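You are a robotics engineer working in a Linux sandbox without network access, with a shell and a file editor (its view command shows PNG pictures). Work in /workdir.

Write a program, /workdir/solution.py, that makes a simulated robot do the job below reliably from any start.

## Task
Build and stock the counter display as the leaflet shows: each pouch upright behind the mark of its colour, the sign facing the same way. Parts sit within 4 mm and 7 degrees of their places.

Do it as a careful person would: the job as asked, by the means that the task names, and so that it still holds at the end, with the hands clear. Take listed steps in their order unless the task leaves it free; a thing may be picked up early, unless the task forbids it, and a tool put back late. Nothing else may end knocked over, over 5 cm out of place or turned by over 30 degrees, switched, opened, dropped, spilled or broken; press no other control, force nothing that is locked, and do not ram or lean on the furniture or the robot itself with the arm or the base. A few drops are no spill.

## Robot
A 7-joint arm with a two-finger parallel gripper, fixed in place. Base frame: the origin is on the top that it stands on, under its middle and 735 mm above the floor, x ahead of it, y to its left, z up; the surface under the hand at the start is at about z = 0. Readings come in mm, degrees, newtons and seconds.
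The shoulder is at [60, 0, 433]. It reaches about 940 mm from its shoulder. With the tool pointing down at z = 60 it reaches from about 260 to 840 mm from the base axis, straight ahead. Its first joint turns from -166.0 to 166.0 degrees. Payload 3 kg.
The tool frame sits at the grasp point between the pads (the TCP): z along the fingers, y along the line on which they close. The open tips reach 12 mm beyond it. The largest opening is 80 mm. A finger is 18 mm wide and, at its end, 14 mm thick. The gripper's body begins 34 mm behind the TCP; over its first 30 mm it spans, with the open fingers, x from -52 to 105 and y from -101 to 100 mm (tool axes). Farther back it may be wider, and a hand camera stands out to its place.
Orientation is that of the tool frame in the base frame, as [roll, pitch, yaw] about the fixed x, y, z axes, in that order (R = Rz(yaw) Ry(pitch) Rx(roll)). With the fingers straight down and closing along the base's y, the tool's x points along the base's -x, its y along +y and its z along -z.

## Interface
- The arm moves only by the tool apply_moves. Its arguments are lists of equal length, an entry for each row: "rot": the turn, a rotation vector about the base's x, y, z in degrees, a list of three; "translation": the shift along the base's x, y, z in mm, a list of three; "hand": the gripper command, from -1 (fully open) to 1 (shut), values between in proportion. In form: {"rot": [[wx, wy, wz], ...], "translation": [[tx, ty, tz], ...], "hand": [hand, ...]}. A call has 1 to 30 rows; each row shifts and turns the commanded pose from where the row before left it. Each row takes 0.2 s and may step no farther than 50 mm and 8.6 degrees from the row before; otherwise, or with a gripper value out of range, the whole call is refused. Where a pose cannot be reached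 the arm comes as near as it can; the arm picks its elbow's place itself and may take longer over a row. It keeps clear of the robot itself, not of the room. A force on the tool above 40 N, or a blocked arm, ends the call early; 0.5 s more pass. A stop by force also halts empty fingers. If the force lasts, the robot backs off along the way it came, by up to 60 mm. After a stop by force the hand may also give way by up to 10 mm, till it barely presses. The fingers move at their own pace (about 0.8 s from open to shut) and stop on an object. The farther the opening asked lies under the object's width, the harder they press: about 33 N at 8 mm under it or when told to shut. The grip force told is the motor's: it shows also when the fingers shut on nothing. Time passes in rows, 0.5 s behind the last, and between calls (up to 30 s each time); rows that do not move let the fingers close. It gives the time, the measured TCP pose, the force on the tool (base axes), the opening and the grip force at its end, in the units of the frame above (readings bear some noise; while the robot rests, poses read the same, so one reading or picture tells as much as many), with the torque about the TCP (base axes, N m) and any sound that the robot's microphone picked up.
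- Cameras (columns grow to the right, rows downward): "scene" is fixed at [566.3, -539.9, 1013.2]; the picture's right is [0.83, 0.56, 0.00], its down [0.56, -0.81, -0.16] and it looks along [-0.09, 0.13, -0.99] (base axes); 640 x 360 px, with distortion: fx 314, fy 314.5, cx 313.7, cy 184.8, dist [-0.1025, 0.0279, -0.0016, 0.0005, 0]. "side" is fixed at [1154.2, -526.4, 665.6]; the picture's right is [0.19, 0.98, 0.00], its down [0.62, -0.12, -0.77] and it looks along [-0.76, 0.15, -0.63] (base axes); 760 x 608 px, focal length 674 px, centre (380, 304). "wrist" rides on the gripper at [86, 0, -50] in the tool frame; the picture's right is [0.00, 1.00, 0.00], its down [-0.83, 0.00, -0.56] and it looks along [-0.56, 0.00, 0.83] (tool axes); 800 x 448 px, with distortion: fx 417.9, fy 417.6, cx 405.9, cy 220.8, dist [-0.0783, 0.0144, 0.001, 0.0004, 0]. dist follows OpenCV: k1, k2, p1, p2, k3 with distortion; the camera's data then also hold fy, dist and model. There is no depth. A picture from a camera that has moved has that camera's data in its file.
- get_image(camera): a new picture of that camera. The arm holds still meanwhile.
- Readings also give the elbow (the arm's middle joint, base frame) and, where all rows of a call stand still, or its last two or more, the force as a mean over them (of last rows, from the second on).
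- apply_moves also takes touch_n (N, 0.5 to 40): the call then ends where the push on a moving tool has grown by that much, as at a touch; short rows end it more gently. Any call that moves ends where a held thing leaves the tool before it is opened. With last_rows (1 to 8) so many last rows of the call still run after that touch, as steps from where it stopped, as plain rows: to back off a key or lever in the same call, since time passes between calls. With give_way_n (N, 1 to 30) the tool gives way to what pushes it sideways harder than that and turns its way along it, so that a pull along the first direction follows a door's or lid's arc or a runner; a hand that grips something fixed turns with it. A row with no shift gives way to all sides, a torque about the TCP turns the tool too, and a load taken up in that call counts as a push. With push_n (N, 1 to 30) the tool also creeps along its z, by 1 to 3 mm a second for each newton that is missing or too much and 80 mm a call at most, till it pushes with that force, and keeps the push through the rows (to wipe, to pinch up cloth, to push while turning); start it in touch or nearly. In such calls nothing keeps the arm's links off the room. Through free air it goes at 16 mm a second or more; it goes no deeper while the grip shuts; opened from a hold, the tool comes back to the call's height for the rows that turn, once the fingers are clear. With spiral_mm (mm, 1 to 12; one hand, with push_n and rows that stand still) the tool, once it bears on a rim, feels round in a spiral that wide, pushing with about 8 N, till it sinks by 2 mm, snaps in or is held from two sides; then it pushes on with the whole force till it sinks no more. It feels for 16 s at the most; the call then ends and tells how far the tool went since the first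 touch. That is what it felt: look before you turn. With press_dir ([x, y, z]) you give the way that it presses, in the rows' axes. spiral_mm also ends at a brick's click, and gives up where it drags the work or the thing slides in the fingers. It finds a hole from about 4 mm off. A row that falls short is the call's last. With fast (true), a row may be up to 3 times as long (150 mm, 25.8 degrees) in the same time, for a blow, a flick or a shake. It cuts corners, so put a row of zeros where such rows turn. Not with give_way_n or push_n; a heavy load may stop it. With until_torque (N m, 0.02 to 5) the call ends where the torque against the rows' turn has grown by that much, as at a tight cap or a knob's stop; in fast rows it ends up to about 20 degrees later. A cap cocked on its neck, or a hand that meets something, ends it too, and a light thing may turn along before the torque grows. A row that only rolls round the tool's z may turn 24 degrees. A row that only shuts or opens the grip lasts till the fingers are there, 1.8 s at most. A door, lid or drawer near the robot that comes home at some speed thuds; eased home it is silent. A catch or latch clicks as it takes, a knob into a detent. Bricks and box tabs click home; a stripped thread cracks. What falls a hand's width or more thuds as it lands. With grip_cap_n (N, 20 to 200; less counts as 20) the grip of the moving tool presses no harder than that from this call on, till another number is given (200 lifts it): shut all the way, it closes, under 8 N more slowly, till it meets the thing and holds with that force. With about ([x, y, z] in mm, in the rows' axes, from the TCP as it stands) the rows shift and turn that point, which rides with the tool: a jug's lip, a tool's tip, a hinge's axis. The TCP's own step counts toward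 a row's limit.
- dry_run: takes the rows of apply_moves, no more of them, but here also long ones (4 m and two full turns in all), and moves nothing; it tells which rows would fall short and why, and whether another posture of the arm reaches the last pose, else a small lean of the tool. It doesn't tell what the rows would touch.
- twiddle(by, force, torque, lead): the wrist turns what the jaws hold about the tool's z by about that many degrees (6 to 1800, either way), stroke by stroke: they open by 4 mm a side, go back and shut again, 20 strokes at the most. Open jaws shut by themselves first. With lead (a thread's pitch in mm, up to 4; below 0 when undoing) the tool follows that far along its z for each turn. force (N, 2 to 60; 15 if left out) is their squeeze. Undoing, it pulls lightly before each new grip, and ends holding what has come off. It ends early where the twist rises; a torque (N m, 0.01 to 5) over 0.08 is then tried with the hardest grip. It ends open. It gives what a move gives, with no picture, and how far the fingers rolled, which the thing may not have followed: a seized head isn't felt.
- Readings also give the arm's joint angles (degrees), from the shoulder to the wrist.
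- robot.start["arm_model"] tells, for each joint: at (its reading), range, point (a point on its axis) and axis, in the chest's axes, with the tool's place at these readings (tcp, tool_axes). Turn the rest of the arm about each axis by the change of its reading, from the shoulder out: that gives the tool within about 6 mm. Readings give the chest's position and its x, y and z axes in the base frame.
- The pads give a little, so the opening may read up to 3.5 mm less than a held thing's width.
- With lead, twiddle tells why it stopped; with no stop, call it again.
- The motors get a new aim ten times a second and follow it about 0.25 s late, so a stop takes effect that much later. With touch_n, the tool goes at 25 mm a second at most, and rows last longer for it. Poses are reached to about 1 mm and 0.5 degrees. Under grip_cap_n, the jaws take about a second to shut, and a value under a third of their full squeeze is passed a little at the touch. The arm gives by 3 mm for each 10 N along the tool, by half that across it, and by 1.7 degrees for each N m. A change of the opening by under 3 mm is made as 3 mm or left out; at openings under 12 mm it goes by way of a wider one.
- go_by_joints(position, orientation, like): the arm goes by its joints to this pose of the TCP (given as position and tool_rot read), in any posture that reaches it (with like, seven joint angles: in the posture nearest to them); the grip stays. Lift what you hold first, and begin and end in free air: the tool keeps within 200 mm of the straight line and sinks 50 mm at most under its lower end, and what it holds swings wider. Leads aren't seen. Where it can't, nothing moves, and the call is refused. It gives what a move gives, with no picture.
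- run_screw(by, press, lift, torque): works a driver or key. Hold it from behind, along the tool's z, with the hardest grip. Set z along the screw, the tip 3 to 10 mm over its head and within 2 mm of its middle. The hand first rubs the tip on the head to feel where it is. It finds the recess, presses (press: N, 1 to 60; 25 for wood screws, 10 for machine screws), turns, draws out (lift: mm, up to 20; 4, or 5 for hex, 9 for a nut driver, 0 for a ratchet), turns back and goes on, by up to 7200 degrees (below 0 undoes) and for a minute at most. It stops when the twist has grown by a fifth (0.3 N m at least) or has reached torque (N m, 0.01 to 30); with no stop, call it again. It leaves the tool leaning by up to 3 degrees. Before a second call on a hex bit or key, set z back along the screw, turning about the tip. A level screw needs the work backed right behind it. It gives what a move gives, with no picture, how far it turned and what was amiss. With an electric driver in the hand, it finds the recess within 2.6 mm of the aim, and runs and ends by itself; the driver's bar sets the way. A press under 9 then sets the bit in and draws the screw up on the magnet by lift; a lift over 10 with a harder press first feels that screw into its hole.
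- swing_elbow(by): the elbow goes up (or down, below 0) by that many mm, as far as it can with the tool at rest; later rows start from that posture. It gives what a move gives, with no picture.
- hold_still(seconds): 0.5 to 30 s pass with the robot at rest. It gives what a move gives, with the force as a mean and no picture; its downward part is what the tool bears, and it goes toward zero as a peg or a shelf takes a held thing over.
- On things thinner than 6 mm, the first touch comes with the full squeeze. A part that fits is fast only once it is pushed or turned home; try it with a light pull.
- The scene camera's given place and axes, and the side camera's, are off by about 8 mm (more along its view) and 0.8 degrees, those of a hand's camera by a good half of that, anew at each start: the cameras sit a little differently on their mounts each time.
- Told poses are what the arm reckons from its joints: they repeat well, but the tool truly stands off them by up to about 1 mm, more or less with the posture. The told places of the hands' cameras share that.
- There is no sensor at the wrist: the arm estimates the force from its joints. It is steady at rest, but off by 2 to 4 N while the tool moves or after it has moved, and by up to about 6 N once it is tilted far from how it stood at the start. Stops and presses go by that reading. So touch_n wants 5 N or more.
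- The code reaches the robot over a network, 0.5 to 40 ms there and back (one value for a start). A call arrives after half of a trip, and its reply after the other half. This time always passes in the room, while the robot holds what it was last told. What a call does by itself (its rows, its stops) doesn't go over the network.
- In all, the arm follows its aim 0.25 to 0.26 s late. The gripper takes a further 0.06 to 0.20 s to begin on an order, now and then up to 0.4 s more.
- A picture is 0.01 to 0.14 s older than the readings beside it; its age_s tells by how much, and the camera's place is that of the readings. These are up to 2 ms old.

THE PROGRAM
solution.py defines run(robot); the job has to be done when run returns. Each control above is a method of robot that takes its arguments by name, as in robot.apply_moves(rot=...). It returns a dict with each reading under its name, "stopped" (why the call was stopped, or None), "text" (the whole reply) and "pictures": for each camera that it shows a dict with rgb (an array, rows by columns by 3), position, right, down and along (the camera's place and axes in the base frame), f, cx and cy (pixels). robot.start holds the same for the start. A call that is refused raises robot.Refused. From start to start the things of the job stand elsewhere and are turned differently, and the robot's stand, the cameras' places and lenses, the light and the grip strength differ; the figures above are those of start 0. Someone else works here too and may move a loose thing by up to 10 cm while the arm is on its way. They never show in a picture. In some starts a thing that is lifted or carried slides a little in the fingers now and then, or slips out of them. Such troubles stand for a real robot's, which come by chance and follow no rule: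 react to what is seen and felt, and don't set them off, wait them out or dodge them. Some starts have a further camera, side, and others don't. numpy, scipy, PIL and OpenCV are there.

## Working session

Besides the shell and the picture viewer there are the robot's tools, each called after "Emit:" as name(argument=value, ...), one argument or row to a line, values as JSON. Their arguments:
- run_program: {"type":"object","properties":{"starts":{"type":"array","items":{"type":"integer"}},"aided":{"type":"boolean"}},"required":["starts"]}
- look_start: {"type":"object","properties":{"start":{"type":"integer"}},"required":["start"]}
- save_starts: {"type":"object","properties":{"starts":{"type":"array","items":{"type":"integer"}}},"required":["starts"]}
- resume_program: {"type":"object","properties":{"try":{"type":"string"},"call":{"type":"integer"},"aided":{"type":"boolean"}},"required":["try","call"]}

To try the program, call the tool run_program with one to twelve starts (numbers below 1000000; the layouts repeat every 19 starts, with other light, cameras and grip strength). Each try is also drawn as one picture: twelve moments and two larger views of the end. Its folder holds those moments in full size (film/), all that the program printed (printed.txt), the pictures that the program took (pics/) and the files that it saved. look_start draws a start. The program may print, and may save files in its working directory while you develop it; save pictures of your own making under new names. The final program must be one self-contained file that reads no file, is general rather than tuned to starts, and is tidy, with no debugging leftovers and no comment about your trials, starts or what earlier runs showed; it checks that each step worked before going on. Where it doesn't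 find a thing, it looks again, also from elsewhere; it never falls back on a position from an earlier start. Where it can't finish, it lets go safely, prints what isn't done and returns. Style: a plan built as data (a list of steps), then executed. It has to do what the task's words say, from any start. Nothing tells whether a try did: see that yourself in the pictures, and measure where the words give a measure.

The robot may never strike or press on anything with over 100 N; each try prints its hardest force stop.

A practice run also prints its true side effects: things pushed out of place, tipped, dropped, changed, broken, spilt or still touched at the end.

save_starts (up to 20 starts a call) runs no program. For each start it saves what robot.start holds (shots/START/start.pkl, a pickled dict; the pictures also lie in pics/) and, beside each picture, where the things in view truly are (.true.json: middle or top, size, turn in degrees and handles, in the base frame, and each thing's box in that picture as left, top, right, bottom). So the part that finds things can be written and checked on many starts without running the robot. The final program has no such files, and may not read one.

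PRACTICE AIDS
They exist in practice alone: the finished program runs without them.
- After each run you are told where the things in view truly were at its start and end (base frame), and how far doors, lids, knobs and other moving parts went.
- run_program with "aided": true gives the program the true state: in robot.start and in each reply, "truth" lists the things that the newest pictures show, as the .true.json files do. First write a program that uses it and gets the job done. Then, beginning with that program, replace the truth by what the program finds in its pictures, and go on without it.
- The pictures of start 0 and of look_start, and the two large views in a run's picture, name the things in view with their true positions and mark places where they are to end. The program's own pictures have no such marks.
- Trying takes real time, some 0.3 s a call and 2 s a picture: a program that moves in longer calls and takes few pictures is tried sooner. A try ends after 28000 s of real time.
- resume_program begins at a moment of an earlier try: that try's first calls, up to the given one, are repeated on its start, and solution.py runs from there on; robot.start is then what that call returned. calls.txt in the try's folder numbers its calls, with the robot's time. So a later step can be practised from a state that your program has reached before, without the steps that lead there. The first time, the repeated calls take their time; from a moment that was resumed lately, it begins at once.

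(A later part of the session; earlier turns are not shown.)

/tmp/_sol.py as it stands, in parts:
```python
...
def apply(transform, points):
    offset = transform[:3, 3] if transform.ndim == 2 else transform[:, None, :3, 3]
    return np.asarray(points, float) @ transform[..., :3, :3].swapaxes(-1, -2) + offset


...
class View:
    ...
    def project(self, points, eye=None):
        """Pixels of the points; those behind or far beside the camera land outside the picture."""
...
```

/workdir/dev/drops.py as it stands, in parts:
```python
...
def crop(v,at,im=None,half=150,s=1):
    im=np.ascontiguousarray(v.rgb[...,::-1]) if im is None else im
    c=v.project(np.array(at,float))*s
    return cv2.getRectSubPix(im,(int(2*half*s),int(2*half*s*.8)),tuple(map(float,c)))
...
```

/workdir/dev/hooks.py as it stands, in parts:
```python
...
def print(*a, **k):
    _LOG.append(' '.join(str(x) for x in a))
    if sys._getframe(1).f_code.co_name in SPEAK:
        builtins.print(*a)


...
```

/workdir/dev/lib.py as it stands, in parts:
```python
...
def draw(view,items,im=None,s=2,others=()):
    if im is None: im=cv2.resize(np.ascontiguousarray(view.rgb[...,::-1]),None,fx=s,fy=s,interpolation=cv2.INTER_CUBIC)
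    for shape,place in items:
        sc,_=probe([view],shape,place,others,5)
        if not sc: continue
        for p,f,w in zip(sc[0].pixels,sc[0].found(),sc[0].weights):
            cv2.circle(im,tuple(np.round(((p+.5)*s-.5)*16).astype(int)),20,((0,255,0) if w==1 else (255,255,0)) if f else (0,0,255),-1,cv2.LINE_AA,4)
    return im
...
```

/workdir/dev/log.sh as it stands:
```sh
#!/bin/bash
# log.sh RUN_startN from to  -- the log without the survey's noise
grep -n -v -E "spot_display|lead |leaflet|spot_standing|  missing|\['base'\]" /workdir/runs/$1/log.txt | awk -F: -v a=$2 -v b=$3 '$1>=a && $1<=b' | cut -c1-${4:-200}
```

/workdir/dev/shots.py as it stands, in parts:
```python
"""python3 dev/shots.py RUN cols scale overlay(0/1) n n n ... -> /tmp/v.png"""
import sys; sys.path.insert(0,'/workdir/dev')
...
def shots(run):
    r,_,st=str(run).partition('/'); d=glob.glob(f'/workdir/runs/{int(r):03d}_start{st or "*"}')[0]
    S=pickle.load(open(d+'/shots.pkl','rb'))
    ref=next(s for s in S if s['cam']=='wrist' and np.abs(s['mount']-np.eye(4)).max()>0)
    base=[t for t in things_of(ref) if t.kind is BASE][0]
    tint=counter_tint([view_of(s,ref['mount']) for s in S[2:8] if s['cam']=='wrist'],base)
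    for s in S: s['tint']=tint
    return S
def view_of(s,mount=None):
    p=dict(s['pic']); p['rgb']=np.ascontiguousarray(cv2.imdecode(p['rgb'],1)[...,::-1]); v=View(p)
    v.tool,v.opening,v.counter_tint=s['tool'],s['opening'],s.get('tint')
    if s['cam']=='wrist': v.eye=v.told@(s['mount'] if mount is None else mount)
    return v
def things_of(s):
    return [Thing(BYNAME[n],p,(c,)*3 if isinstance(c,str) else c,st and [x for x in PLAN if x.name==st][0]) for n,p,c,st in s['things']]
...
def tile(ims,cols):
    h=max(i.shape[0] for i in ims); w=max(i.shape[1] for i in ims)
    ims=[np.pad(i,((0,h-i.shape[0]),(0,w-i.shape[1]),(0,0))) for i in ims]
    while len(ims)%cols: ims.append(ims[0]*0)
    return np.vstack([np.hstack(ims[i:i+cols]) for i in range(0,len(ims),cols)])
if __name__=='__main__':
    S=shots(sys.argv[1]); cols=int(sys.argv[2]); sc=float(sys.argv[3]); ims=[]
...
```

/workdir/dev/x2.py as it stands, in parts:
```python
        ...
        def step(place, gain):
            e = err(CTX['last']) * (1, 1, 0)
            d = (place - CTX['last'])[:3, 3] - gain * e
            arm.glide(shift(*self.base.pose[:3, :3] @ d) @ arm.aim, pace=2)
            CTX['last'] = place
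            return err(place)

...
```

```bash
cd /workdir; for r in 18 26 17; do n=$(grep -n -m1 "does not sit" runs/027_start$r/log.txt | cut -d: -f1); echo == $r; dev/log.sh 027_start$r $((n-32)) $((n+2)) 190; done
```

```text
== 18
205:[361] t=692.3 select back middle pouch
206:[361] t=692.3 select back middle pouch
207:    grasp [-12.    0.   95.5] z [ 0.37  0.   -0.93] x [-0.93  0.   -0.37] lean 0 cost 7.1 at [ 790.47 -425.81    6.18] seat [ 0.   8.3 66. ] width 1.1 cpu 1.1
208:[361] t=692.3 take back middle pouch
209:    fit fit ['pouch'] v[83, 84] d=[ 0.29  1.65  0.15  0.03  0.02 -0.05] s=0.57 n=82 ends=0.39
210:    fit fit ['pouch'] v[85] d=[-0.09  1.37 -0.25 -0.14 -0.03 -0.21] s=0.75 n=72 ends=0.75
211:    held cheese pouch v86 off [0.61 0.25 0.53] tilt 0 o=1.1
212:    fit measure_grip ['pouch'] v[86] d=[ 0.29  0.26 -0.09 -0.04 -0.02  0.09] s=0.76 n=36 ends=0.00
213:[384] t=727.0 seat back middle pouch
214:EVENT     held cheese pouch v87 off [-1.5   0.11 -5.4 ] tilt 3 o=1.1
215:    fit measure_grip ['pouch'] v[87] d=[ 0.04  1.02  0.05 -0.03 -0.02  0.12] s=0.14 n=42 ends=0.00
216:    fit measure_grip ['pouch'] v[87] d=[3.96 0.28 2.54 0.17 4.36 0.58] s=0.87 n=44 ends=0.59
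217:    fit measure_grip ['pouch'] v[87] d=[3.68 0.36 2.61 0.27 4.57 0.6 ] s=0.87 n=44 ends=0.75
219:EVENT     held cheese pouch v88 off [-0.93 -0.19 -5.62] tilt 3 o=1.1
220:    fit measure_grip ['pouch'] v[88] d=[ 0.16  2.62  0.18 -0.22  0.02 -0.04] s=0.32 n=37 ends=0.50
221:    fit measure_grip ['pouch'] v[88] d=[ 3.51 -0.06  3.4   0.22  3.72  0.13] s=0.92 n=44 ends=0.59
222:    fit measure_grip ['pouch'] v[88] d=[ 4.54 -0.04  2.82  0.32  3.73  0.21] s=0.81 n=46 ends=0.22
224:  [394] apply_moves t=748.3 p=[365.9, -346.8, 165.9] F=[-0.7, -0.5, 0.2] o=1.1 j=[-53, 21, 0, 134, 27, 42, -148] stop=stopped in row 19: the force on the tool changed by as much  []
225:EVENT     held cheese pouch v89 off [-0.9   0.03 -5.32] tilt 3 o=1.1
226:    fit measure_grip ['pouch'] v[89] d=[ 0.05  1.2  -0.02  0.05 -0.    0.05] s=0.24 n=41 ends=0.25
227:    fit measure_grip ['pouch'] v[89] d=[0.09 0.04 5.66 0.08 3.48 0.34] s=0.71 n=46 ends=0.78
228:    fit measure_grip ['pouch'] v[89] d=[1.65 0.03 4.37 0.07 4.67 0.35] s=0.62 n=43 ends=0.78
230:[398] t=750.8 release
231:[400] t=753.2 inspect
232:EVENT     moved v90 call 405 cheese pouch [368.0, -341.0, 110.0] yaw 73.0 tilt 0 from [623.0, -359.0, 52.0] yaw 6.0
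234:    fit judge ['pouch'] v[90, 91] d=[-5.5   1.05  2.42  0.1  -0.71 -0.39] s=0.80 n=50 ends=0.72
236:    fit judge ['pouch'] v[90, 91, 92, 93, 94] d=[-0.51 -3.86  0.49 -3.87  0.82 -0.26] s=0.72 n=148 ends=0.59
237:Setback: the back middle pouch does not sit as it should
238:[425] t=784.0 select back middle pouch
239:[425] t=784.0 select back middle pouch
== 26
186:    held pink rail v73 off [ 0.37  0.15 -0.03] tilt 0 o=4.9
187:    fit measure_grip ['rail'] v[73] d=[-0.    0.36 -0.4  -0.41  0.14  0.24] s=0.93 n=74 ends=0.00
189:[330] t=614.4 release
190:[332] t=617.6 inspect
192:    fit judge ['rail'] v[74, 75] d=[-0.2  -0.47  0.72 -0.31 -0.04  0.  ] s=0.98 n=378 ends=0.84
193:[340] t=628.2 select back middle pouch
194:[340] t=628.2 select back middle pouch
195:    grasp [-12.    0.   95.5] z [ 0.37  0.   -0.93] x [-0.93  0.   -0.37] lean 0 cost 7.1 at [ 794.41 -427.39    5.89] seat [ 0.   8.3 66. ] width 1.1 cpu 1.1
196:[340] t=628.2 take back middle pouch
197:    fit fit ['pouch'] v[76, 77] d=[ 0.32 -0.45  0.82  0.01 -0.    0.03] s=0.70 n=82 ends=0.74
198:    fit fit ['pouch'] v[78] d=[-0.08  0.94 -0.25 -0.21 -0.03 -0.12] s=0.69 n=62 ends=0.00
199:    held cheese pouch v79 off [-0.79 -0.38  0.38] tilt 0 o=1.1
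200:    fit measure_grip ['pouch'] v[79] d=[ 0.51 -0.55  0.12 -0.06  0.02 -0.03] s=0.81 n=39 ends=0.75
201:[362] t=662.5 seat back middle pouch
202:    held cheese pouch v80 off [-0.08 -0.42 -0.32] tilt 0 o=1.1
203:    fit measure_grip ['pouch'] v[80] d=[ 0.49  0.15  0.12 -0.1  -0.03  0.03] s=0.79 n=39 ends=0.75
205:    held cheese pouch v81 off [-0.35  0.02  0.18] tilt 0 o=1.1
206:    fit measure_grip ['pouch'] v[81] d=[ 0.79  0.47  0.42 -0.08 -0.    0.04] s=0.63 n=39 ends=0.75
208:    held cheese pouch v82 off [-0.15 -0.39 -0.24] tilt 0 o=1.1
209:    fit measure_grip ['pouch'] v[82] d=[ 0.46  0.15  0.44 -0.09  0.04 -0.04] s=0.84 n=38 ends=0.75
211:[375] t=684.9 release
212:[377] t=687.2 inspect
214:    fit judge ['pouch'] v[83, 84] d=[-2.34  0.57  1.01  0.63 -0.47  0.4 ] s=0.73 n=53 ends=0.88
216:    fit judge ['pouch'] v[83, 84, 85, 86, 87] d=[-0.41  1.03  0.09  1.54  0.33 -0.35] s=0.59 n=154 ends=0.59
217:Setback: the back middle pouch does not sit as it should
218:[402] t=718.2 select back middle pouch
219:[402] t=718.2 select back middle pouch
== 17
303:    fit measure_grip ['pouch'] v[117] d=[ 0.6  -1.75  0.32  0.08  0.01 -0.11] s=0.23 n=22 ends=0.36
304:    fit measure_grip ['pouch'] v[117] d=[-0.75 -0.79  3.92  0.23 -1.51 -0.06] s=0.57 n=35 ends=0.92
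305:    fit measure_grip ['pouch'] v[117] d=[ 0.57 -0.87  2.52  0.11 -5.43  0.02] s=0.57 n=35 ends=0.92
307:[590] t=946.6 release
308:[592] t=949.4 inspect
310:    fit judge ['pouch'] v[118, 119] d=[ 0.94 -0.57  0.21  0.79  0.13 -0.22] s=0.84 n=51 ends=0.62
311:[602] t=962.9 select front right pouch
312:[602] t=962.9 select front right pouch
313:    grasp [ 0.  0. 93.] z [ 0.  0. -1.] x [-1.  0. -0.] lean 0 cost 2.5 at [ 366.15 -139.04    6.08] seat [ 59.1 -24.3  30. ] width 1.1 cpu 0.5
314:[602] t=962.9 take front right pouch
315:    fit fit ['pouch'] v[120, 121] d=[-0.86  0.47  0.43  0.08 -0.05  1.28] s=0.88 n=69 ends=0.95
316:    fit fit ['pouch'] v[122] d=[-0.19  0.23 -0.18  0.02 -0.1   0.19] s=0.69 n=72 ends=0.74
317:    held chilli pouch v123 off [ 1.85  0.38 -0.7 ] tilt 0 o=1.1
318:    fit measure_grip ['pouch'] v[123] d=[ 0.3   1.47 -0.13 -0.06  0.   -0.06] s=0.61 n=36 ends=0.60
319:[623] t=996.4 seat front right pouch
320:    held chilli pouch v124 off [1.15 0.69 0.  ] tilt 0 o=1.1
321:    fit measure_grip ['pouch'] v[124] d=[ 0.03 -0.94 -0.35  0.1  -0.01 -0.06] s=0.69 n=36 ends=0.70
323:    held chilli pouch v125 off [ 0.97  0.9  -0.3 ] tilt 0 o=1.1
324:    fit measure_grip ['pouch'] v[125] d=[ 0.01 -0.85 -0.36  0.07  0.   -0.01] s=0.64 n=36 ends=0.50
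326:    held chilli pouch v126 off [ 1.56  0.75 -0.7 ] tilt 0 o=1.1
327:    fit measure_grip ['pouch'] v[126] d=[-0.14 -1.04 -0.15  0.11 -0.04  0.11] s=0.51 n=35 ends=0.50
329:[638] t=1021.3 release
330:[640] t=1023.9 inspect
332:    fit judge ['pouch'] v[127, 128] d=[ 1.94  0.09  0.22  1.49  0.31 -0.31] s=0.98 n=50 ends=0.93
334:    fit judge ['pouch'] v[127, 128, 129, 130, 131] d=[ 0.01  0.1   0.41  0.25  0.09 -0.01] s=0.92 n=133 ends=0.80
335:Setback: the front right pouch does not sit as it should
336:[665] t=1062.5 select front right pouch
337:[665] t=1062.5 select front right pouch
```

```bash
cd /workdir; cat dev/pouches.py; diff <(sed -n '/def set_in/,/def judge/p' src_016/60_job.py) <(sed -n '/def set_in/,/def judge/p' src/60_job.py); grep -n "row_of_pouches" -A2 src_016/25_kinds.py
```

```text
"""per pouch: believed at release, judged, and true, in the base frame"""
import sys; sys.path.insert(0,'/workdir/dev')
from shots import *
for run in sys.argv[1:]:
    S=shots(run); print(run)
    for i,s in enumerate(S[:-3]):
        if s['held'] and s['held'][0]=='pouch' and not S[i+1]['held'] and 'inspect' in S[i+1]['stack']:
            n=S[i+1]; base=[p for k,p,c,st in n['things'] if k=='base'][0]
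            k,p,c,st=n['things'][-1]; step=[x for x in PLAN if x.name==st][0]
            want=apply(shift(*step.seat),POUCH.shape.middle)
            bel=apply(inv(base)@p,POUCH.shape.middle)-want
            nx=next(x for x in S[i+3:] if 'inspect' not in x['stack']) if any('inspect' not in x['stack'] for x in S[i+3:]) else S[-1]
            b2=[p for k,p,c,st_ in nx['things'] if k=='base'][0]; p2=[p for k,p,c,st_ in nx['things'] if st_==st]
            jud=apply(inv(b2)@p2[0],POUCH.shape.middle)-want if p2 else np.full(3,np.nan)
            tr=n['truth']; b=[t for t in tr if t['name']=='display base'][0]
            # mean of the base and its tight parts, against rounding
            B=shift(*b['centre'][:2])@spin(z=yaw_of(base))
            def err(tr): return min((apply(inv(B),t['centre'])-want for t in tr if KINDS.get(t['name']) is POUCH),key=np.linalg.norm)
            j=i
            while S[j-1]['held']: j-=1
            g0,g1=S[j]['held'][1],s['held'][1]
            tx=(inv(base)@s['tool'])[:3,:3]
            print(f"  {st:20s} v{i} believed {bel.round(1)} judged {jud.round(1)} true {err(tr).round(1)} true held {err(s['truth']).round(1)} grip {difference(g0,g1).round(1)} toolx {tx[:,0].round(1)} z {tx[:,2].round(1)}")
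2,4c2,9
<         self.hover(shift(*hop, height) @ seat, (0, 0, 0), 0.5)
<         end = shift(*np.clip(hop, -1, 1), 0.3 if step.kind is POUCH else -1.5) @ seat
<         self.feel(*([shift(*hop, height - 10) @ seat] if height > 14 else []), end)
---
>         """Straight down.  No notch guides a pouch, so it is lined up once more while it still hangs free."""
>         x, y = hop[0] + step.berth * (height > 0.9 * step.entry), hop[1]
>         self.hover(shift(x, y, height) @ seat, (0, 0, 0))
>         end = shift(*np.clip(hop, -1, 1), 0 if step.kind is POUCH else -1.5) @ seat
>         free = self.feel(*[shift(x, y, height - 13) @ seat] * int(height > 17), end)
>         over = 0 if free else self.height_over(seat) + 2
>         if step.kind is POUCH and over < step.kind.slack:
>             self.arm.trim(self.tool_for(shift(z=over) @ seat), apply(inv(self.grip), POUCH.shape.middle))
6a12
>         """Puts the held part into its seat and lets it go."""
8,9c14,16
<         grasp = self.planner.best_seating([Grasp(self.grip)], step, self.base.pose, cloud_of(self.things), least=0.3)
<         if grasp is None:
---
>         options = self.planner.seatable([replace(self.grasp, grip=self.grip)], step, self.base.pose,
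>                                         cloud_of(self.things), least=0.3)
>         if not options:
11,13c18,20
<         seat = grasp.seat
<         aside = shift(y=-85) if step.kind is STEP else np.eye(4)
<         self.travel(self.tool_for(aside @ shift(z=205 - step.seat[2]) @ seat))
---
>         grasp = min(options, key=lambda option: option.cost)
>         aside = shift(y=-85) if step.kind is STEP else shift(x=step.berth)
>         self.travel(self.tool_for(aside @ shift(z=CARRY - step.seat[2]) @ grasp.seat))
15,16c22
<         self.move(self.tool_for(aside @ shift(z=step.entry + 16) @ seat))
<         self.move(self.tool_for(aside @ shift(z=step.entry + 6) @ seat), pace=4, touch_n=TOUCH)
---
>         self.move(self.tool_for(aside @ shift(z=step.entry + 9) @ grasp.seat), pace=20)
19a26,27
>             if gap(self.grip, grasp.grip)[1] > 9:
>                 raise Trouble(f'the {part.kind.name} has turned in the hand')
21c29
<                 self.slot_in(seat, step.entry, hop)
---
>                 self.slot_in(grasp.seat, step.entry, hop)
23c31
<                 self.tip_in(seat, step.entry, hop)
---
>                 self.tip_in(grasp.seat, step.entry, hop)
25c33
<                 self.set_in(step, seat, height, hop)
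---
>                 self.set_in(step, grasp.seat, height, hop)
27c35
<             short = np.abs(apply(place, part.shape.corners) - apply(seat, part.shape.corners))[:, 2].max()
---
>             short = np.abs(apply(place, part.shape.corners) - apply(grasp.seat, part.shape.corners))[:, 2].max()
29,34c37,41
<                 part.pose, part.step = self.base.pose @ place, step
<                 return
<             if gap(self.grip, grasp.grip)[1] > 9:
<                 break
<             height = step.entry + 3 if step.kind is SIDE else short + 3
<             self.move(shift(z=max(0, seat[2, 3] + height - place[2, 3])) @ self.arm.aim, pace=6)
---
>                 part.pose = levelled(self.base.pose @ place, self.base.pose[2, 3] + step.seat[2])
>                 part.step, part.astray, self.reviewed = step, False, False
>                 return self.release(step.kind.ajar, shift(z=step.kind.depth + 12) @ self.arm.aim)
>             height = step.entry + 3 if step.kind is SIDE else short + 6
>             self.move(shift(z=max(0, grasp.seat[2, 3] + height - place[2, 3])) @ self.arm.aim, pace=6)
36,50d42
< 
<     def release(self):
<         part, self.held = self.held, None
<         self.things.append(part)
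<         self.arm.grip(AJAR)
<         self.move(shift(z=part.kind.depth + 12) @ self.arm.aim, pace=10)
<         return part
< 
<     def put_back(self):
<         """Stands the held part where it was taken from."""
<         goal = self.held.pose @ self.grip
<         self.travel(shift(z=30) @ goal)
<         self.arm.trim(shift(z=30) @ goal)
<         self.arm.glide(shift(z=-31) @ self.arm.aim, pace=2, touch_n=TOUCH)
<         self.release()
```

```bash
cd /workdir; python3 dev/pouches.py 027/7 027/8 027/15 027/17 027/18 027/26 | cut -c1-215 | sed -e 's/ pouch  */ /' -e 's/  */ /g' -e 's/\[ /[/g' -e 's/grip \[0. 0. 0. 0. 0. 0.\]//' -e 's/grip [^t]*toolx/toolx/'
```

```text
027/7
 back middle v268 believed [-0.1 0.4 0. ] judged [2.1 -2.6 0.9] true [1.1 -2.6 0. ] true held [-0.2 -2. 1. ] toolx [0.9 -0. -0.4] z [-0.4 0. -0.9]
 back middle v278 believed [-0. -0.3 -0. ] judged [-0.6 -2.1 1.1] true [-1.1 -2.3 0. ] true held [-1.1 -2.3 0. ]  toolx [1. -0. 0.] z [0. -0. -1.]
 back left v287 believed [-0.2 0.3 0. ] judged [0.5 -1.8 0.6] true [-0.6 -2.6 0. ] true held [-0.6 -2.6 3. ]  toolx [1. -0. -0.3] z [-0.3 0. -1. ]
 back right v296 believed [-0.1 -0.4 -0. ] judged [0.2 -2.5 1.3] true [-0.8 -1.6 0. ] true held [-0.8 -1.6 2. ]  toolx [1. -0. -0.] z [-0. -0. -1.]
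 front middle v305 believed [0.2 -0. 0. ] judged [-0.1 -0.9 0.9] true [-1. -1.7 0. ] true held [-1. -1.7 13. ]  toolx [1. -0. -0.] z [-0. 0. -1.]
 front left v314 believed [0.2 0.1 -0.1] judged [0.3 -1.5 -0.1] true [-0.5 -2. 0. ] true held [-0.5 -2. 4. ]  toolx [1. -0. -0.] z [-0. -0. -1.]
 front right v323 believed [-0.2 0.7 -0. ] judged [-0.6 -1.1 0.8] true [-1. -0. 0.] true held [-0.7 -1. 9. ]  toolx [1. 0. -0.] z [-0. -0. -1.]
027/8
 back middle v78 believed [0.3 -0.1 0. ] judged [-0.4 -2.2 0.5] true [0. -1.3 0. ] true held [0. -1.3 1. ] toolx [-1. 0. 0.3] z [-0.3 0. -1. ]
 back left v87 believed [-0.2 -0.1 0. ] judged [0.9 -1.2 -0. ] true [1.1 -1.2 0. ] true held [1.1 -1.2 1. ] toolx [-1. -0. -0.1] z [0.1 -0. -1. ]
 back right v96 believed [0.4 -0.5 -0.1] judged [0.6 -2.1 0. ] true [0.9 -1.4 0. ] true held [0.9 -1.4 1. ]  toolx [-1. 0. 0.] z [-0. -0. -1.]
 front middle v107 believed [-0.2 -0.5 0. ] judged [-0.6 -2.4 -0.6] true [-0.1 -1.7 0. ] true held [-0.1 -1.7 10. ] toolx [-1. 0. -0.1] z [0.1 -0. -1. ]
 front left v116 believed [-0.7 -0.4 -0. ] judged [-0.4 -1.7 -0.7] true [0. -1.5 0. ] true held [0. -1.5 6. ]  toolx [-1. -0. 0.] z [-0. -0. -1.]
 front right v125 believed [-0. 0.6 -0.1] judged [-0.6 -0.8 -0.6] true [-0.1 -0.8 0. ] true held [-0.1 -0.8 7. ]  toolx [-1. 0. 0.] z [-0. -0. -1.]
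 back right v172 believed [-0.6 -0. 0.1] judged [-0.6 -1.7 -0.1] true [-0.1 -1.5 0. ] true held [-0.1 -1.5 1. ]  toolx [-1. -0. -0.3] z [0.3 -0. -1. ]
027/15
 back middle v79 believed [-0.2 0.4 0. ] judged [-3.6 -3.1 2.7] true [-4.3 1. 0. ] true held [-1.1 0.7 2. ]  toolx [1. 0. -0.3] z [-0.3 0. -1. ]
 back left v123 believed [-0.4 -0.4 -0.3] judged [-0.6 0.7 0. ] true [-1.7 0.6 0. ] true held [-1.5 -0.3 2. ] toolx [1. 0. 0.3] z [0.3 0. -1. ]
 back right v132 believed [-1.1 -0.5 0.1] judged [-1.9 -0.4 1.1] true [-3.5 -0.1 -0. ] true held [-2.5 0.1 2. ]  toolx [1. -0. -0.3] z [-0.3 -0. -1. ]
 front middle v141 believed [-0.6 0. -0. ] judged [-1.9 0.4 0.1] true [-2.7 1. 0. ] true held [-2.7 1. 5. ]  toolx [1. 0. -0.] z [-0. 0. -1.]
 front left v150 believed [-0.6 0.2 -0.2] judged [-0.3 0.5 0.2] true [-0. 0.8 0. ] true held [-1. 0.6 7. ]  toolx [1. -0. -0.] z [-0. 0. -1.]
 front right v159 believed [-0.5 -0.3 0.1] judged [2.1 0.1 0.3] true [2.1 1. 0. ] true held [2.1 1. 8. ]  toolx [1. -0. -0.] z [-0. 0. -1.]
027/17
 back middle v81 believed [-0.1 -0.8 -0. ] judged [-1.6 -0.2 -0.2] true [-2.2 0.9 0. ] true held [0.8 0.7 2. ]  toolx [-1. -0. -0.3] z [0.3 -0. -1. ]
 back left v90 believed [0. -0. 0.1] judged [1.1 0.1 0.7] true [0.7 0.8 0. ] true held [0.7 0.8 1. ] toolx [-1. 0. 0.3] z [-0.3 -0. -1. ]
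 back right v99 believed [-1.2 0.6 -0.1] judged [-0.8 0.8 0.7] true [-1. 1.7 0. ] true held [-1. 1.7 2. ] toolx [1. 0. 0.3] z [0.3 0. -1. ]
 front middle v108 believed [0.2 0.4 0.1] judged [-0.4 0.8 1. ] true [-0.9 1.3 0. ] true held [-0.9 1.3 5. ]  toolx [1. 0. 0.] z [0. -0. -1.]
 front left v117 believed [-0.1 0.2 0. ] judged [-1. 0.8 0.2] true [-2.1 1.4 0. ] true held [-2.1 1.4 2. ]  toolx [1. -0. 0.] z [0. -0. -1.]
 front right v126 believed [-0.7 0.3 0. ] judged [-2.6 0.1 0.7] true [-2.8 1.5 0. ] true held [-2.8 1.5 5. ]  toolx [1. -0. 0.] z [0. 0. -1.]
 front right v136 believed [0.8 -0.4 -0.1] judged [-0.2 -0.5 -0. ] true [-0.9 0.2 0. ] true held [-0.9 1.2 3. ] toolx [-1. -0. 0.1] z [-0.1 -0. -1. ]
027/18
 back middle v89 believed [-0.2 -0.1 0. ] judged [-6.2 -2.9 2.9] true [-5.8 0.4 0. ] true held [-1.7 0.6 3. ] toolx [-0.9 0. -0.4] z [0.4 -0. -0.9]
 back middle v99 believed [0.7 0.2 -0. ] judged [0.5 0.2 2.3] true [0.8 -0.7 0. ] true held [0.5 0.2 0. ]  toolx [-1. -0. -0.] z [0. -0. -1.]
 back left v108 believed [-0.1 0.2 -0.1] judged [-1.9 -0.6 0.2] true [-1.5 -2. 0. ] true held [-0.5 -1.7 3. ] toolx [-1. -0. -0.1] z [0.1 0. -1. ]
 back right v117 believed [-2.5 0. 0. ] judged [-0. -1.6 1.2] true [1.5 -1. 0. ] true held [1.5 -1. 1. ]  toolx [1. 0. 0.] z [0. 0. -1.]
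 front middle v126 believed [0.6 0.2 -0. ] judged [2.2 -0.9 1.2] true [2.6 -1.1 0. ] true held [1.6 -1.4 5. ]  toolx [1. 0. 0.] z [0. 0. -1.]
 front left v135 believed [-0.4 -0.2 -0.1] judged [1.2 -1.9 -0.2] true [2.5 -2.7 0. ] true held [1.6 -3. 4. ]  toolx [1. 0. 0.] z [0. 0. -1.]
 front right v144 believed [0.1 0.5 0. ] judged [-0.2 -1.7 0.9] true [2.1 -0.7 0. ] true held [2.1 -0.7 4. ]  toolx [1. -0. 0.] z [0. -0. -1.]
027/26
 back middle v82 believed [0.3 -0.4 -0. ] judged [3.1 -2. 1.1] true [2.6 -0.9 0. ] true held [1.3 -0.3 1. ] toolx [0.9 0. -0.4] z [-0.4 -0. -0.9]
 back middle v92 believed [0.1 -0. 0. ] judged [1.8 -0.1 1.8] true [2.3 -0. 0. ] true held [2.3 -0. 0. ]  toolx [-1. 0. 0.] z [-0. 0. -1.]
 back left v101 believed [0.1 -0.1 -0. ] judged [0.9 -1. 0.2] true [0.1 -1.1 0. ] true held [0.1 -1.1 1. ]  toolx [1. -0. -0.3] z [-0.3 0. -1. ]
 back right v110 believed [0.3 -0.7 0. ] judged [0.8 -1.4 0.9] true [-0.2 -0.5 0. ] true held [-0.2 -0.5 2. ]  toolx [1. -0. 0.] z [0. -0. -1.]
 front middle v119 believed [5.7 0. -0. ] judged [1.3 0.7 -1.9] true [1.3 0.3 0. ] true held [1.3 0.3 1. ]  toolx [-1. 0. 0.] z [-0. 0. -1.]
 front left v131 believed [-0.3 0.4 -0.1] judged [1.8 0.3 0.2] true [1.9 0.3 0. ] true held [0.6 0.9 6. ]  toolx [-1. -0. 0.] z [-0. 0. -1.]
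 front right v140 believed [0.1 0.1 0. ] judged [0.9 -0.5 0.6] true [0.8 0.5 0. ] true held [-0.2 0.1 6. ]  toolx [1. 0. -0.] z [-0. -0. -1.]
```

```bash
cd /workdir; for r in 027_start7 027_start8 027_start15 027_start17 027_start18 027_start26 016_start0 016_start1 016_start2 016_start3 016_start4 016_start5; do python3 - $r <<'E'
import sys,re,numpy as np
L=open(f'/workdir/runs/{sys.argv[1]}/log.txt').read().split('\n')
o={}
for l in L:
    m=re.match(r"\s+fit measure_grip \['(\w+).*?'\] v\[\d+\] d=\[(.*?)\] s=([\d.]+)",l)
    if m and float(m[3])>0.6:
        d=np.array(m[2].split(),float)
        if np.abs(d).max()<2.5: o.setdefault(m[1],[]).append(d)
print(sys.argv[1],' '.join(f"{k}: y {np.median(v,0)[1]:.2f} rx {np.median(v,0)[3]:.2f} x {np.median(v,0)[0]:.2f} |" for k,v in o.items()), [l.strip()[:52] for l in L if 'mount' in l][:1])
E
done
```

```text
027_start7 side: y 0.51 rx -0.25 x 0.73 | step: y 1.50 rx 0.61 x 0.05 | rail: y -0.14 rx 0.10 x 0.00 | pouch: y 1.07 rx 0.05 x 0.08 | sign: y -0.47 rx 0.11 x 0.00 | ['mount [-3.87  0.48  7.16  0.21 -0.23  0.43] quality ']
027_start8 side: y 0.64 rx -0.19 x -0.10 | step: y -1.00 rx 0.01 x 0.00 | rail: y -1.43 rx 0.01 x 0.00 | pouch: y -1.28 rx 0.10 x 0.59 | sign: y 1.39 rx 0.11 x -0.06 | ['mount [ 1.08 -1.31 -4.93 -0.03  0.01 -0.22] quality ']
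027_start15 side: y 1.34 rx -0.07 x 0.59 | step: y -0.79 rx -0.04 x 0.00 | rail: y -0.60 rx 0.00 x 0.00 | pouch: y -0.34 rx 0.04 x 0.12 | sign: y -0.69 rx -0.04 x 0.00 | ['mount [-0.94  2.   -1.22 -0.37 -0.18  0.27] quality ']
027_start17 side: y -0.24 rx -0.09 x 0.13 | step: y 1.67 rx 0.03 x 0.00 | rail: y -0.93 rx -0.01 x 0.00 | pouch: y -0.54 rx 0.04 x 0.14 | sign: y -1.06 rx -0.04 x 0.00 | ['mount [-1.24 -3.26 -5.13 -0.   -0.26  0.35] quality ']
027_start18 side: y 1.48 rx 0.15 x -0.95 | step: y 1.44 rx -0.11 x -0.01 | rail: y 0.38 rx -0.01 x -0.01 | pouch: y 1.86 rx -0.09 x 0.82 | sign: y -0.07 rx -0.01 x 0.00 | ['mount [ 0.51  0.16  4.    0.12 -0.33  0.58] quality ']
027_start26 side: y 1.46 rx -0.04 x 0.65 | step: y 0.42 rx -0.13 x 0.08 | rail: y 0.26 rx -0.32 x 0.00 | pouch: y 0.15 rx -0.07 x 0.36 | sign: y 0.39 rx -0.17 x 0.00 | ['mount [ 5.15 -4.63 -3.39  0.36 -0.39  0.35] quality ']
016_start0 side: y 1.44 rx 0.15 x -1.34 | step: y 0.86 rx -0.16 x 0.00 | rail: y 0.30 rx -0.01 x 0.00 | sign: y -0.50 rx -0.03 x 0.00 | ['mount [ 0.51 -0.71 -4.27 -0.11 -0.4   0.52] quality ']
016_start1 side: y 0.13 rx 0.04 x -0.09 | step: y -0.60 rx 0.06 x 0.00 | rail: y -0.55 rx 0.43 x 0.00 | sign: y -0.56 rx 0.10 x 0.00 | ['mount [-2.92 -0.94 -4.6  -0.27 -0.53  0.83] quality ']
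016_start2 side: y -0.88 rx 0.11 x 0.35 | step: y 0.36 rx -0.16 x 0.00 | rail: y -0.19 rx -0.01 x 0.00 | sign: y 0.12 rx -0.01 x 0.00 | ['mount [ -0.79   4.49 -11.74   0.57   0.03   0.18] qu']
016_start3 side: y 0.22 rx -0.07 x 0.04 | step: y -0.99 rx -0.12 x 0.00 | rail: y -0.91 rx -0.08 x 0.00 | sign: y -0.97 rx -0.13 x 0.00 | ['mount [ 4.99  0.11 -1.74 -0.11 -0.25  0.87] quality ']
016_start4 side: y 1.11 rx 0.05 x 0.40 | step: y 1.09 rx -0.13 x 0.00 | rail: y 1.18 rx -0.15 x 0.00 | sign: y 0.96 rx -0.04 x 0.00 | ['mount [-7.77  0.53 -3.63 -0.42  0.41  0.51] quality ']
016_start5 side: y -0.33 rx -0.11 x -1.09 | step: y 0.65 rx -0.55 x 0.00 | rail: y 0.21 rx -0.26 x 0.00 | sign: y 0.78 rx -0.34 x 0.00 | ['mount [ 2.92  1.52  1.1   0.05 -0.19  0.28] quality ']
```

```bash
cd /workdir; n=$(grep -n -m1 "does not sit" runs/027_start15/log.txt | cut -d: -f1); dev/log.sh 027_start15 $((n-3)) 999 200 | grep -v -E "measure_grip|   held" | head -90
```

```text
216:    fit judge ['pouch'] v[80, 81] d=[ 3.27 -0.15 -0.05  0.34  0.9  -0.83] s=0.78 n=51 ends=0.61
218:    fit judge ['pouch'] v[80, 81, 82, 83, 84] d=[0.05 3.74 2.74 4.38 0.09 0.05] s=0.68 n=153 ends=0.65
219:Setback: the back middle pouch does not sit as it should
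220:[407] t=671.5 select back middle pouch
221:[407] t=671.5 select back middle pouch
222:    grasp [ 0.    0.   94.14] z [ 0.14 -0.   -0.99] x [ 0.99 -0.    0.14] lean 0 cost 2.6 at [543.85   1.57  65.6 ] seat [ 0.   8.3 66. ] width 1.1 cpu 0.4
223:[407] t=671.5 take back middle pouch
224:    fit fit ['pouch'] v[85] d=[ 0.01 -0.56  0.01  0.03  0.03 -0.06] s=0.25 n=67 ends=0.10
225:Setback: the pouch is not where it was
226:[412] t=679.3 survey
255:[444] t=744.9 review
257:    fit judge ['rail'] v[95, 96, 97] d=[ 0.78 -0.1  -0.17  0.37 -0.09 -0.02] s=0.94 n=363 ends=0.91
258:    fit judge ['rail'] v[95, 96, 97] d=[-0.13  0.01 -0.06 -0.22  0.02  0.03] s=0.93 n=455 ends=0.90
259:    fit judge ['rail'] v[95, 96, 97] d=[ 0.25  0.65  0.36 -0.36  0.2  -0.02] s=0.99 n=538 ends=0.90
260:[455] t=768.9 select back middle pouch
261:[455] t=768.9 select back middle pouch
262:    grasp [ 0.    0.   94.14] z [-0.14  0.   -0.99] x [-0.99  0.    0.14] lean 0 cost 2.8 at [543.67   1.61  66.22] seat [ 0.   8.3 66. ] width 1.1 cpu 0.4
263:[455] t=768.9 take back middle pouch
264:    fit fit ['pouch'] v[98] d=[-0.02 -0.47 -0.02  0.01 -0.01 -0.17] s=0.32 n=69 ends=0.27
267:[465] t=781.2 seat back middle pouch
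277:[484] t=808.9 release
278:Setback: a move was stopped: the arm fell short
279:[486] t=812.1 survey
308:[518] t=876.9 review
310:    fit judge ['rail'] v[112, 113, 114] d=[-0.28 -0.05 -0.12 -0.16  0.01 -0.01] s=0.95 n=367 ends=0.85
311:    fit judge ['rail'] v[112, 113, 114] d=[ 0.2   0.55 -0.08  0.39  0.    0.  ] s=0.93 n=485 ends=0.89
312:    fit judge ['rail'] v[112, 113, 114] d=[ 0.44 -0.42 -0.14  0.18  0.05  0.15] s=0.99 n=536 ends=0.90
313:[529] t=900.6 inspect
315:    fit judge ['pouch'] v[115, 116] d=[ 1.73  0.46 -0.3  -1.22  0.24 -0.19] s=0.60 n=76 ends=0.79
316:[538] t=911.8 select back left pouch
317:[538] t=911.8 select back left pouch
318:    grasp [ 0.    0.   94.92] z [-0.26  0.   -0.97] x [-0.97  0.    0.26] lean 0 cost 4.1 at [209.59 223.43   6.05] seat [-59.1   8.3  66. ] width 1.1 cpu 0.7
319:[538] t=911.8 take back left pouch
320:    fit fit ['pouch'] v[117, 118] d=[-1.33  0.41  0.16  0.04 -0.04  0.16] s=0.74 n=82 ends=0.55
321:    fit fit ['pouch'] v[119] d=[-0.14  0.16 -0.11  0.01 -0.08  0.16] s=0.56 n=60 ends=0.84
324:[559] t=946.3 seat back left pouch
336:[575] t=970.2 release
337:[577] t=972.6 inspect
339:    fit judge ['pouch'] v[124, 125] d=[ 0.11 -1.14  0.28  0.95  0.15 -1.  ] s=0.87 n=49 ends=0.61
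340:[587] t=984.6 select back right pouch
341:[587] t=984.6 select back right pouch
342:    grasp [ 0.    0.   94.92] z [ 0.26  0.   -0.97] x [-0.97  0.   -0.26] lean 0 cost 4.9 at [263.31 163.66   6.54] seat [59.1  8.3 66. ] width 1.1 cpu 0.7
343:[587] t=984.6 take back right pouch
344:    fit fit ['pouch'] v[126, 127] d=[-1.43  0.05  0.37 -0.11 -0.08 -0.39] s=0.61 n=82 ends=0.52
345:    fit fit ['pouch'] v[128] d=[-0.12  0.99 -0.15 -0.04 -0.01 -0.11] s=0.61 n=72 ends=0.80
348:[608] t=1017.6 seat back right pouch
360:    fit fit ['side'] v[132] d=[ 0.65  0.02  0.39  0.01  0.12 -0.12] s=0.98 n=25 ends=0.93
361:    fit fit ['side'] v[132] d=[ 0.38 -0.34  0.24 -0.    0.52  0.06] s=0.85 n=161 ends=0.84
362:    fit fit ['step block'] v[132] d=[-0.  0.  0. -0.  0.  0.] s=0.00 n=0 ends=0.00
363:    fit fit ['rail'] v[132] d=[-0.86 -0.22 -0.54 -0.37  0.18 -0.04] s=0.99 n=156 ends=0.00
364:    fit fit ['rail'] v[132] d=[-0.02 -0.39 -0.27 -0.1  -0.15 -0.05] s=1.00 n=71 ends=0.95
365:    fit fit ['rail'] v[132] d=[-0.39 -0.55 -0.18  0.13 -0.2  -0.06] s=0.97 n=60 ends=0.88
366:[622] t=1040.0 release
367:[624] t=1043.3 inspect
369:    fit judge ['pouch'] v[133, 134] d=[ 0.83 -0.1   0.97  1.39  0.2  -0.56] s=0.96 n=51 ends=0.94
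370:[634] t=1054.5 select front middle pouch
371:[634] t=1054.5 select front middle pouch
372:    grasp [ 0.  0. 93.] z [ 0.  0. -1.] x [-1.  0. -0.] lean 0 cost 2.2 at [268.76 276.69   6.57] seat [  0.  -24.3  29. ] width 1.1 cpu 0.4
373:[634] t=1054.5 take front middle pouch
374:    fit fit ['pouch'] v[135, 136] d=[-1.74  0.4   0.33  0.01 -0.04 -0.36] s=0.58 n=69 ends=0.51
375:    fit fit ['pouch'] v[137] d=[-0.07  0.5  -0.14  0.01  0.04  0.32] s=0.57 n=72 ends=0.82
378:[655] t=1084.9 seat front middle pouch
390:[668] t=1106.8 release
391:[670] t=1109.6 inspect
393:    fit judge ['pouch'] v[142, 143] d=[ 1.37 -0.37  0.11  0.4   0.41 -0.61] s=0.84 n=49 ends=0.86
394:[680] t=1123.1 select front left pouch
395:[680] t=1123.1 select front left pouch
396:    grasp [ 0.  0. 93.] z [ 0.  0. -1.] x [-1.  0. -0.] lean 0 cost 2.4 at [322.38 216.75   5.73] seat [-59.1 -24.3  30. ] width 1.1 cpu 0.5
397:[680] t=1123.1 take front left pouch
398:    fit fit ['pouch'] v[144, 145] d=[-0.98  0.09 -0.09  0.01 -0.   -0.2 ] s=0.82 n=69 ends=0.60
399:    fit fit ['pouch'] v[146] d=[-0.16  0.19 -0.16  0.09 -0.07  0.23] s=0.74 n=72 ends=0.91
402:[701] t=1154.4 seat front left pouch
414:[716] t=1177.3 release
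415:[718] t=1180.2 inspect
417:    fit judge ['pouch'] v[151, 152] d=[-0.34 -0.35  0.36  0.91 -0.   -0.68] s=0.87 n=50 ends=0.64
418:[728] t=1193.7 select front right pouch
419:[728] t=1193.7 select front right pouch
420:    grasp [ 0.  0. 93.] z [-0.  0. -1.] x [ 1. -0. -0.] lean 0 cost 2.7 at [376.13 157.45   5.82] seat [ 59.1 -24.3  32. ] width 1.1 cpu 0.5
421:[728] t=1193.7 take front right pouch
422:    fit fit ['pouch'] v[153, 154] d=[-1.15 -0.3   0.31  0.05 -0.07  0.44] s=0.77 n=69 ends=0.56
423:    fit fit ['pouch'] v[155] d=[ 0.28  0.26 -0.42  0.1   0.11  0.37] s=0.47 n=72 ends=0.45
426:[749] t=1226.3 seat front right pouch
438:[763] t=1251.6 release
439:[765] t=1254.0 inspect
441:    fit judge ['pouch'] v[160, 161] d=[ 3.32  0.4   0.48 -1.25  0.5  -0.42] s=0.79 n=60 ends=0.90
443:    fit judge ['pouch'] v[160, 161, 162, 163, 164] d=[-0.69  0.05 -0.32  0.36  0.98  0.16] s=0.67 n=131 ends=0.60
444:[790] t=1290.0 select sign
445:[790] t=1290.0 select sign
446:    grasp [ 0.  0. 50.] z [-0.  0. -1.] x [ 1. -0. -0.] lean 0 cost 0.0 at [ 723.11 -227.22    6.94] seat [  0.  40. 142.] width 5.5 cpu 1.7
447:[790] t=1290.0 take sign
```

```bash
cd /workdir; dev/log.sh 027_start15 266 278 230 | grep -v measure_grip; cat > dev/crop.py <<'E'
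"""python3 dev/crop.py RUN/START state-shot step-name n n ... : zoom on a part as believed at state-shot"""
import sys; sys.path.insert(0,'/workdir/dev')
from shots import *
def crops(run,at,name,ns,S=None,half=60,z=4):
    S=S or shots(run); T=things_of(S[at]); t=[x for x in T if x.step and x.step.name.startswith(name)][0]; ims=[]
    for n in ns:
        v=view_of(S[n]); im=draw(v,[(t.shape,t.pose)],None,z,[o for o in T if o is not t])
        c=v.project(apply(t.pose,(0,0,70))[None])[0]*z; im=cv2.getRectSubPix(im,(2*half*z,int(1.5*half*z)),tuple(c)); cv2.putText(im,f'{run} {n}',(4,18),0,.6,(255,255,255),2); ims.append(im)
    return ims
if __name__=='__main__':
    cv2.imwrite('/tmp/v.png',tile(crops(sys.argv[1],int(sys.argv[2]),sys.argv[3],map(int,sys.argv[4:])),3))
E
python3 - <<'E'
import sys; sys.path.insert(0,'/workdir/dev')
from crop import *
ims=crops('027/18',147,'front right',[145,146])+crops('027/15',135,'back right',[133,134])+crops('027/15',85,'back middle',[80,81,82,83,84])
cv2.imwrite('/tmp/v.png',tile(ims,3))
E
```

```text
267:[465] t=781.2 seat back middle pouch
268:    held cheese pouch v100 off [ 2.03  0.39 -1.66] tilt 1 o=1.0
271:    held cheese pouch v101 off [ 2.74  1.07 -1.87] tilt 1 o=1.0
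274:    held cheese pouch v102 off [ 2.7   1.37 -1.86] tilt 1 o=1.0
277:[484] t=808.9 release
278:Setback: a move was stopped: the arm fell short
```

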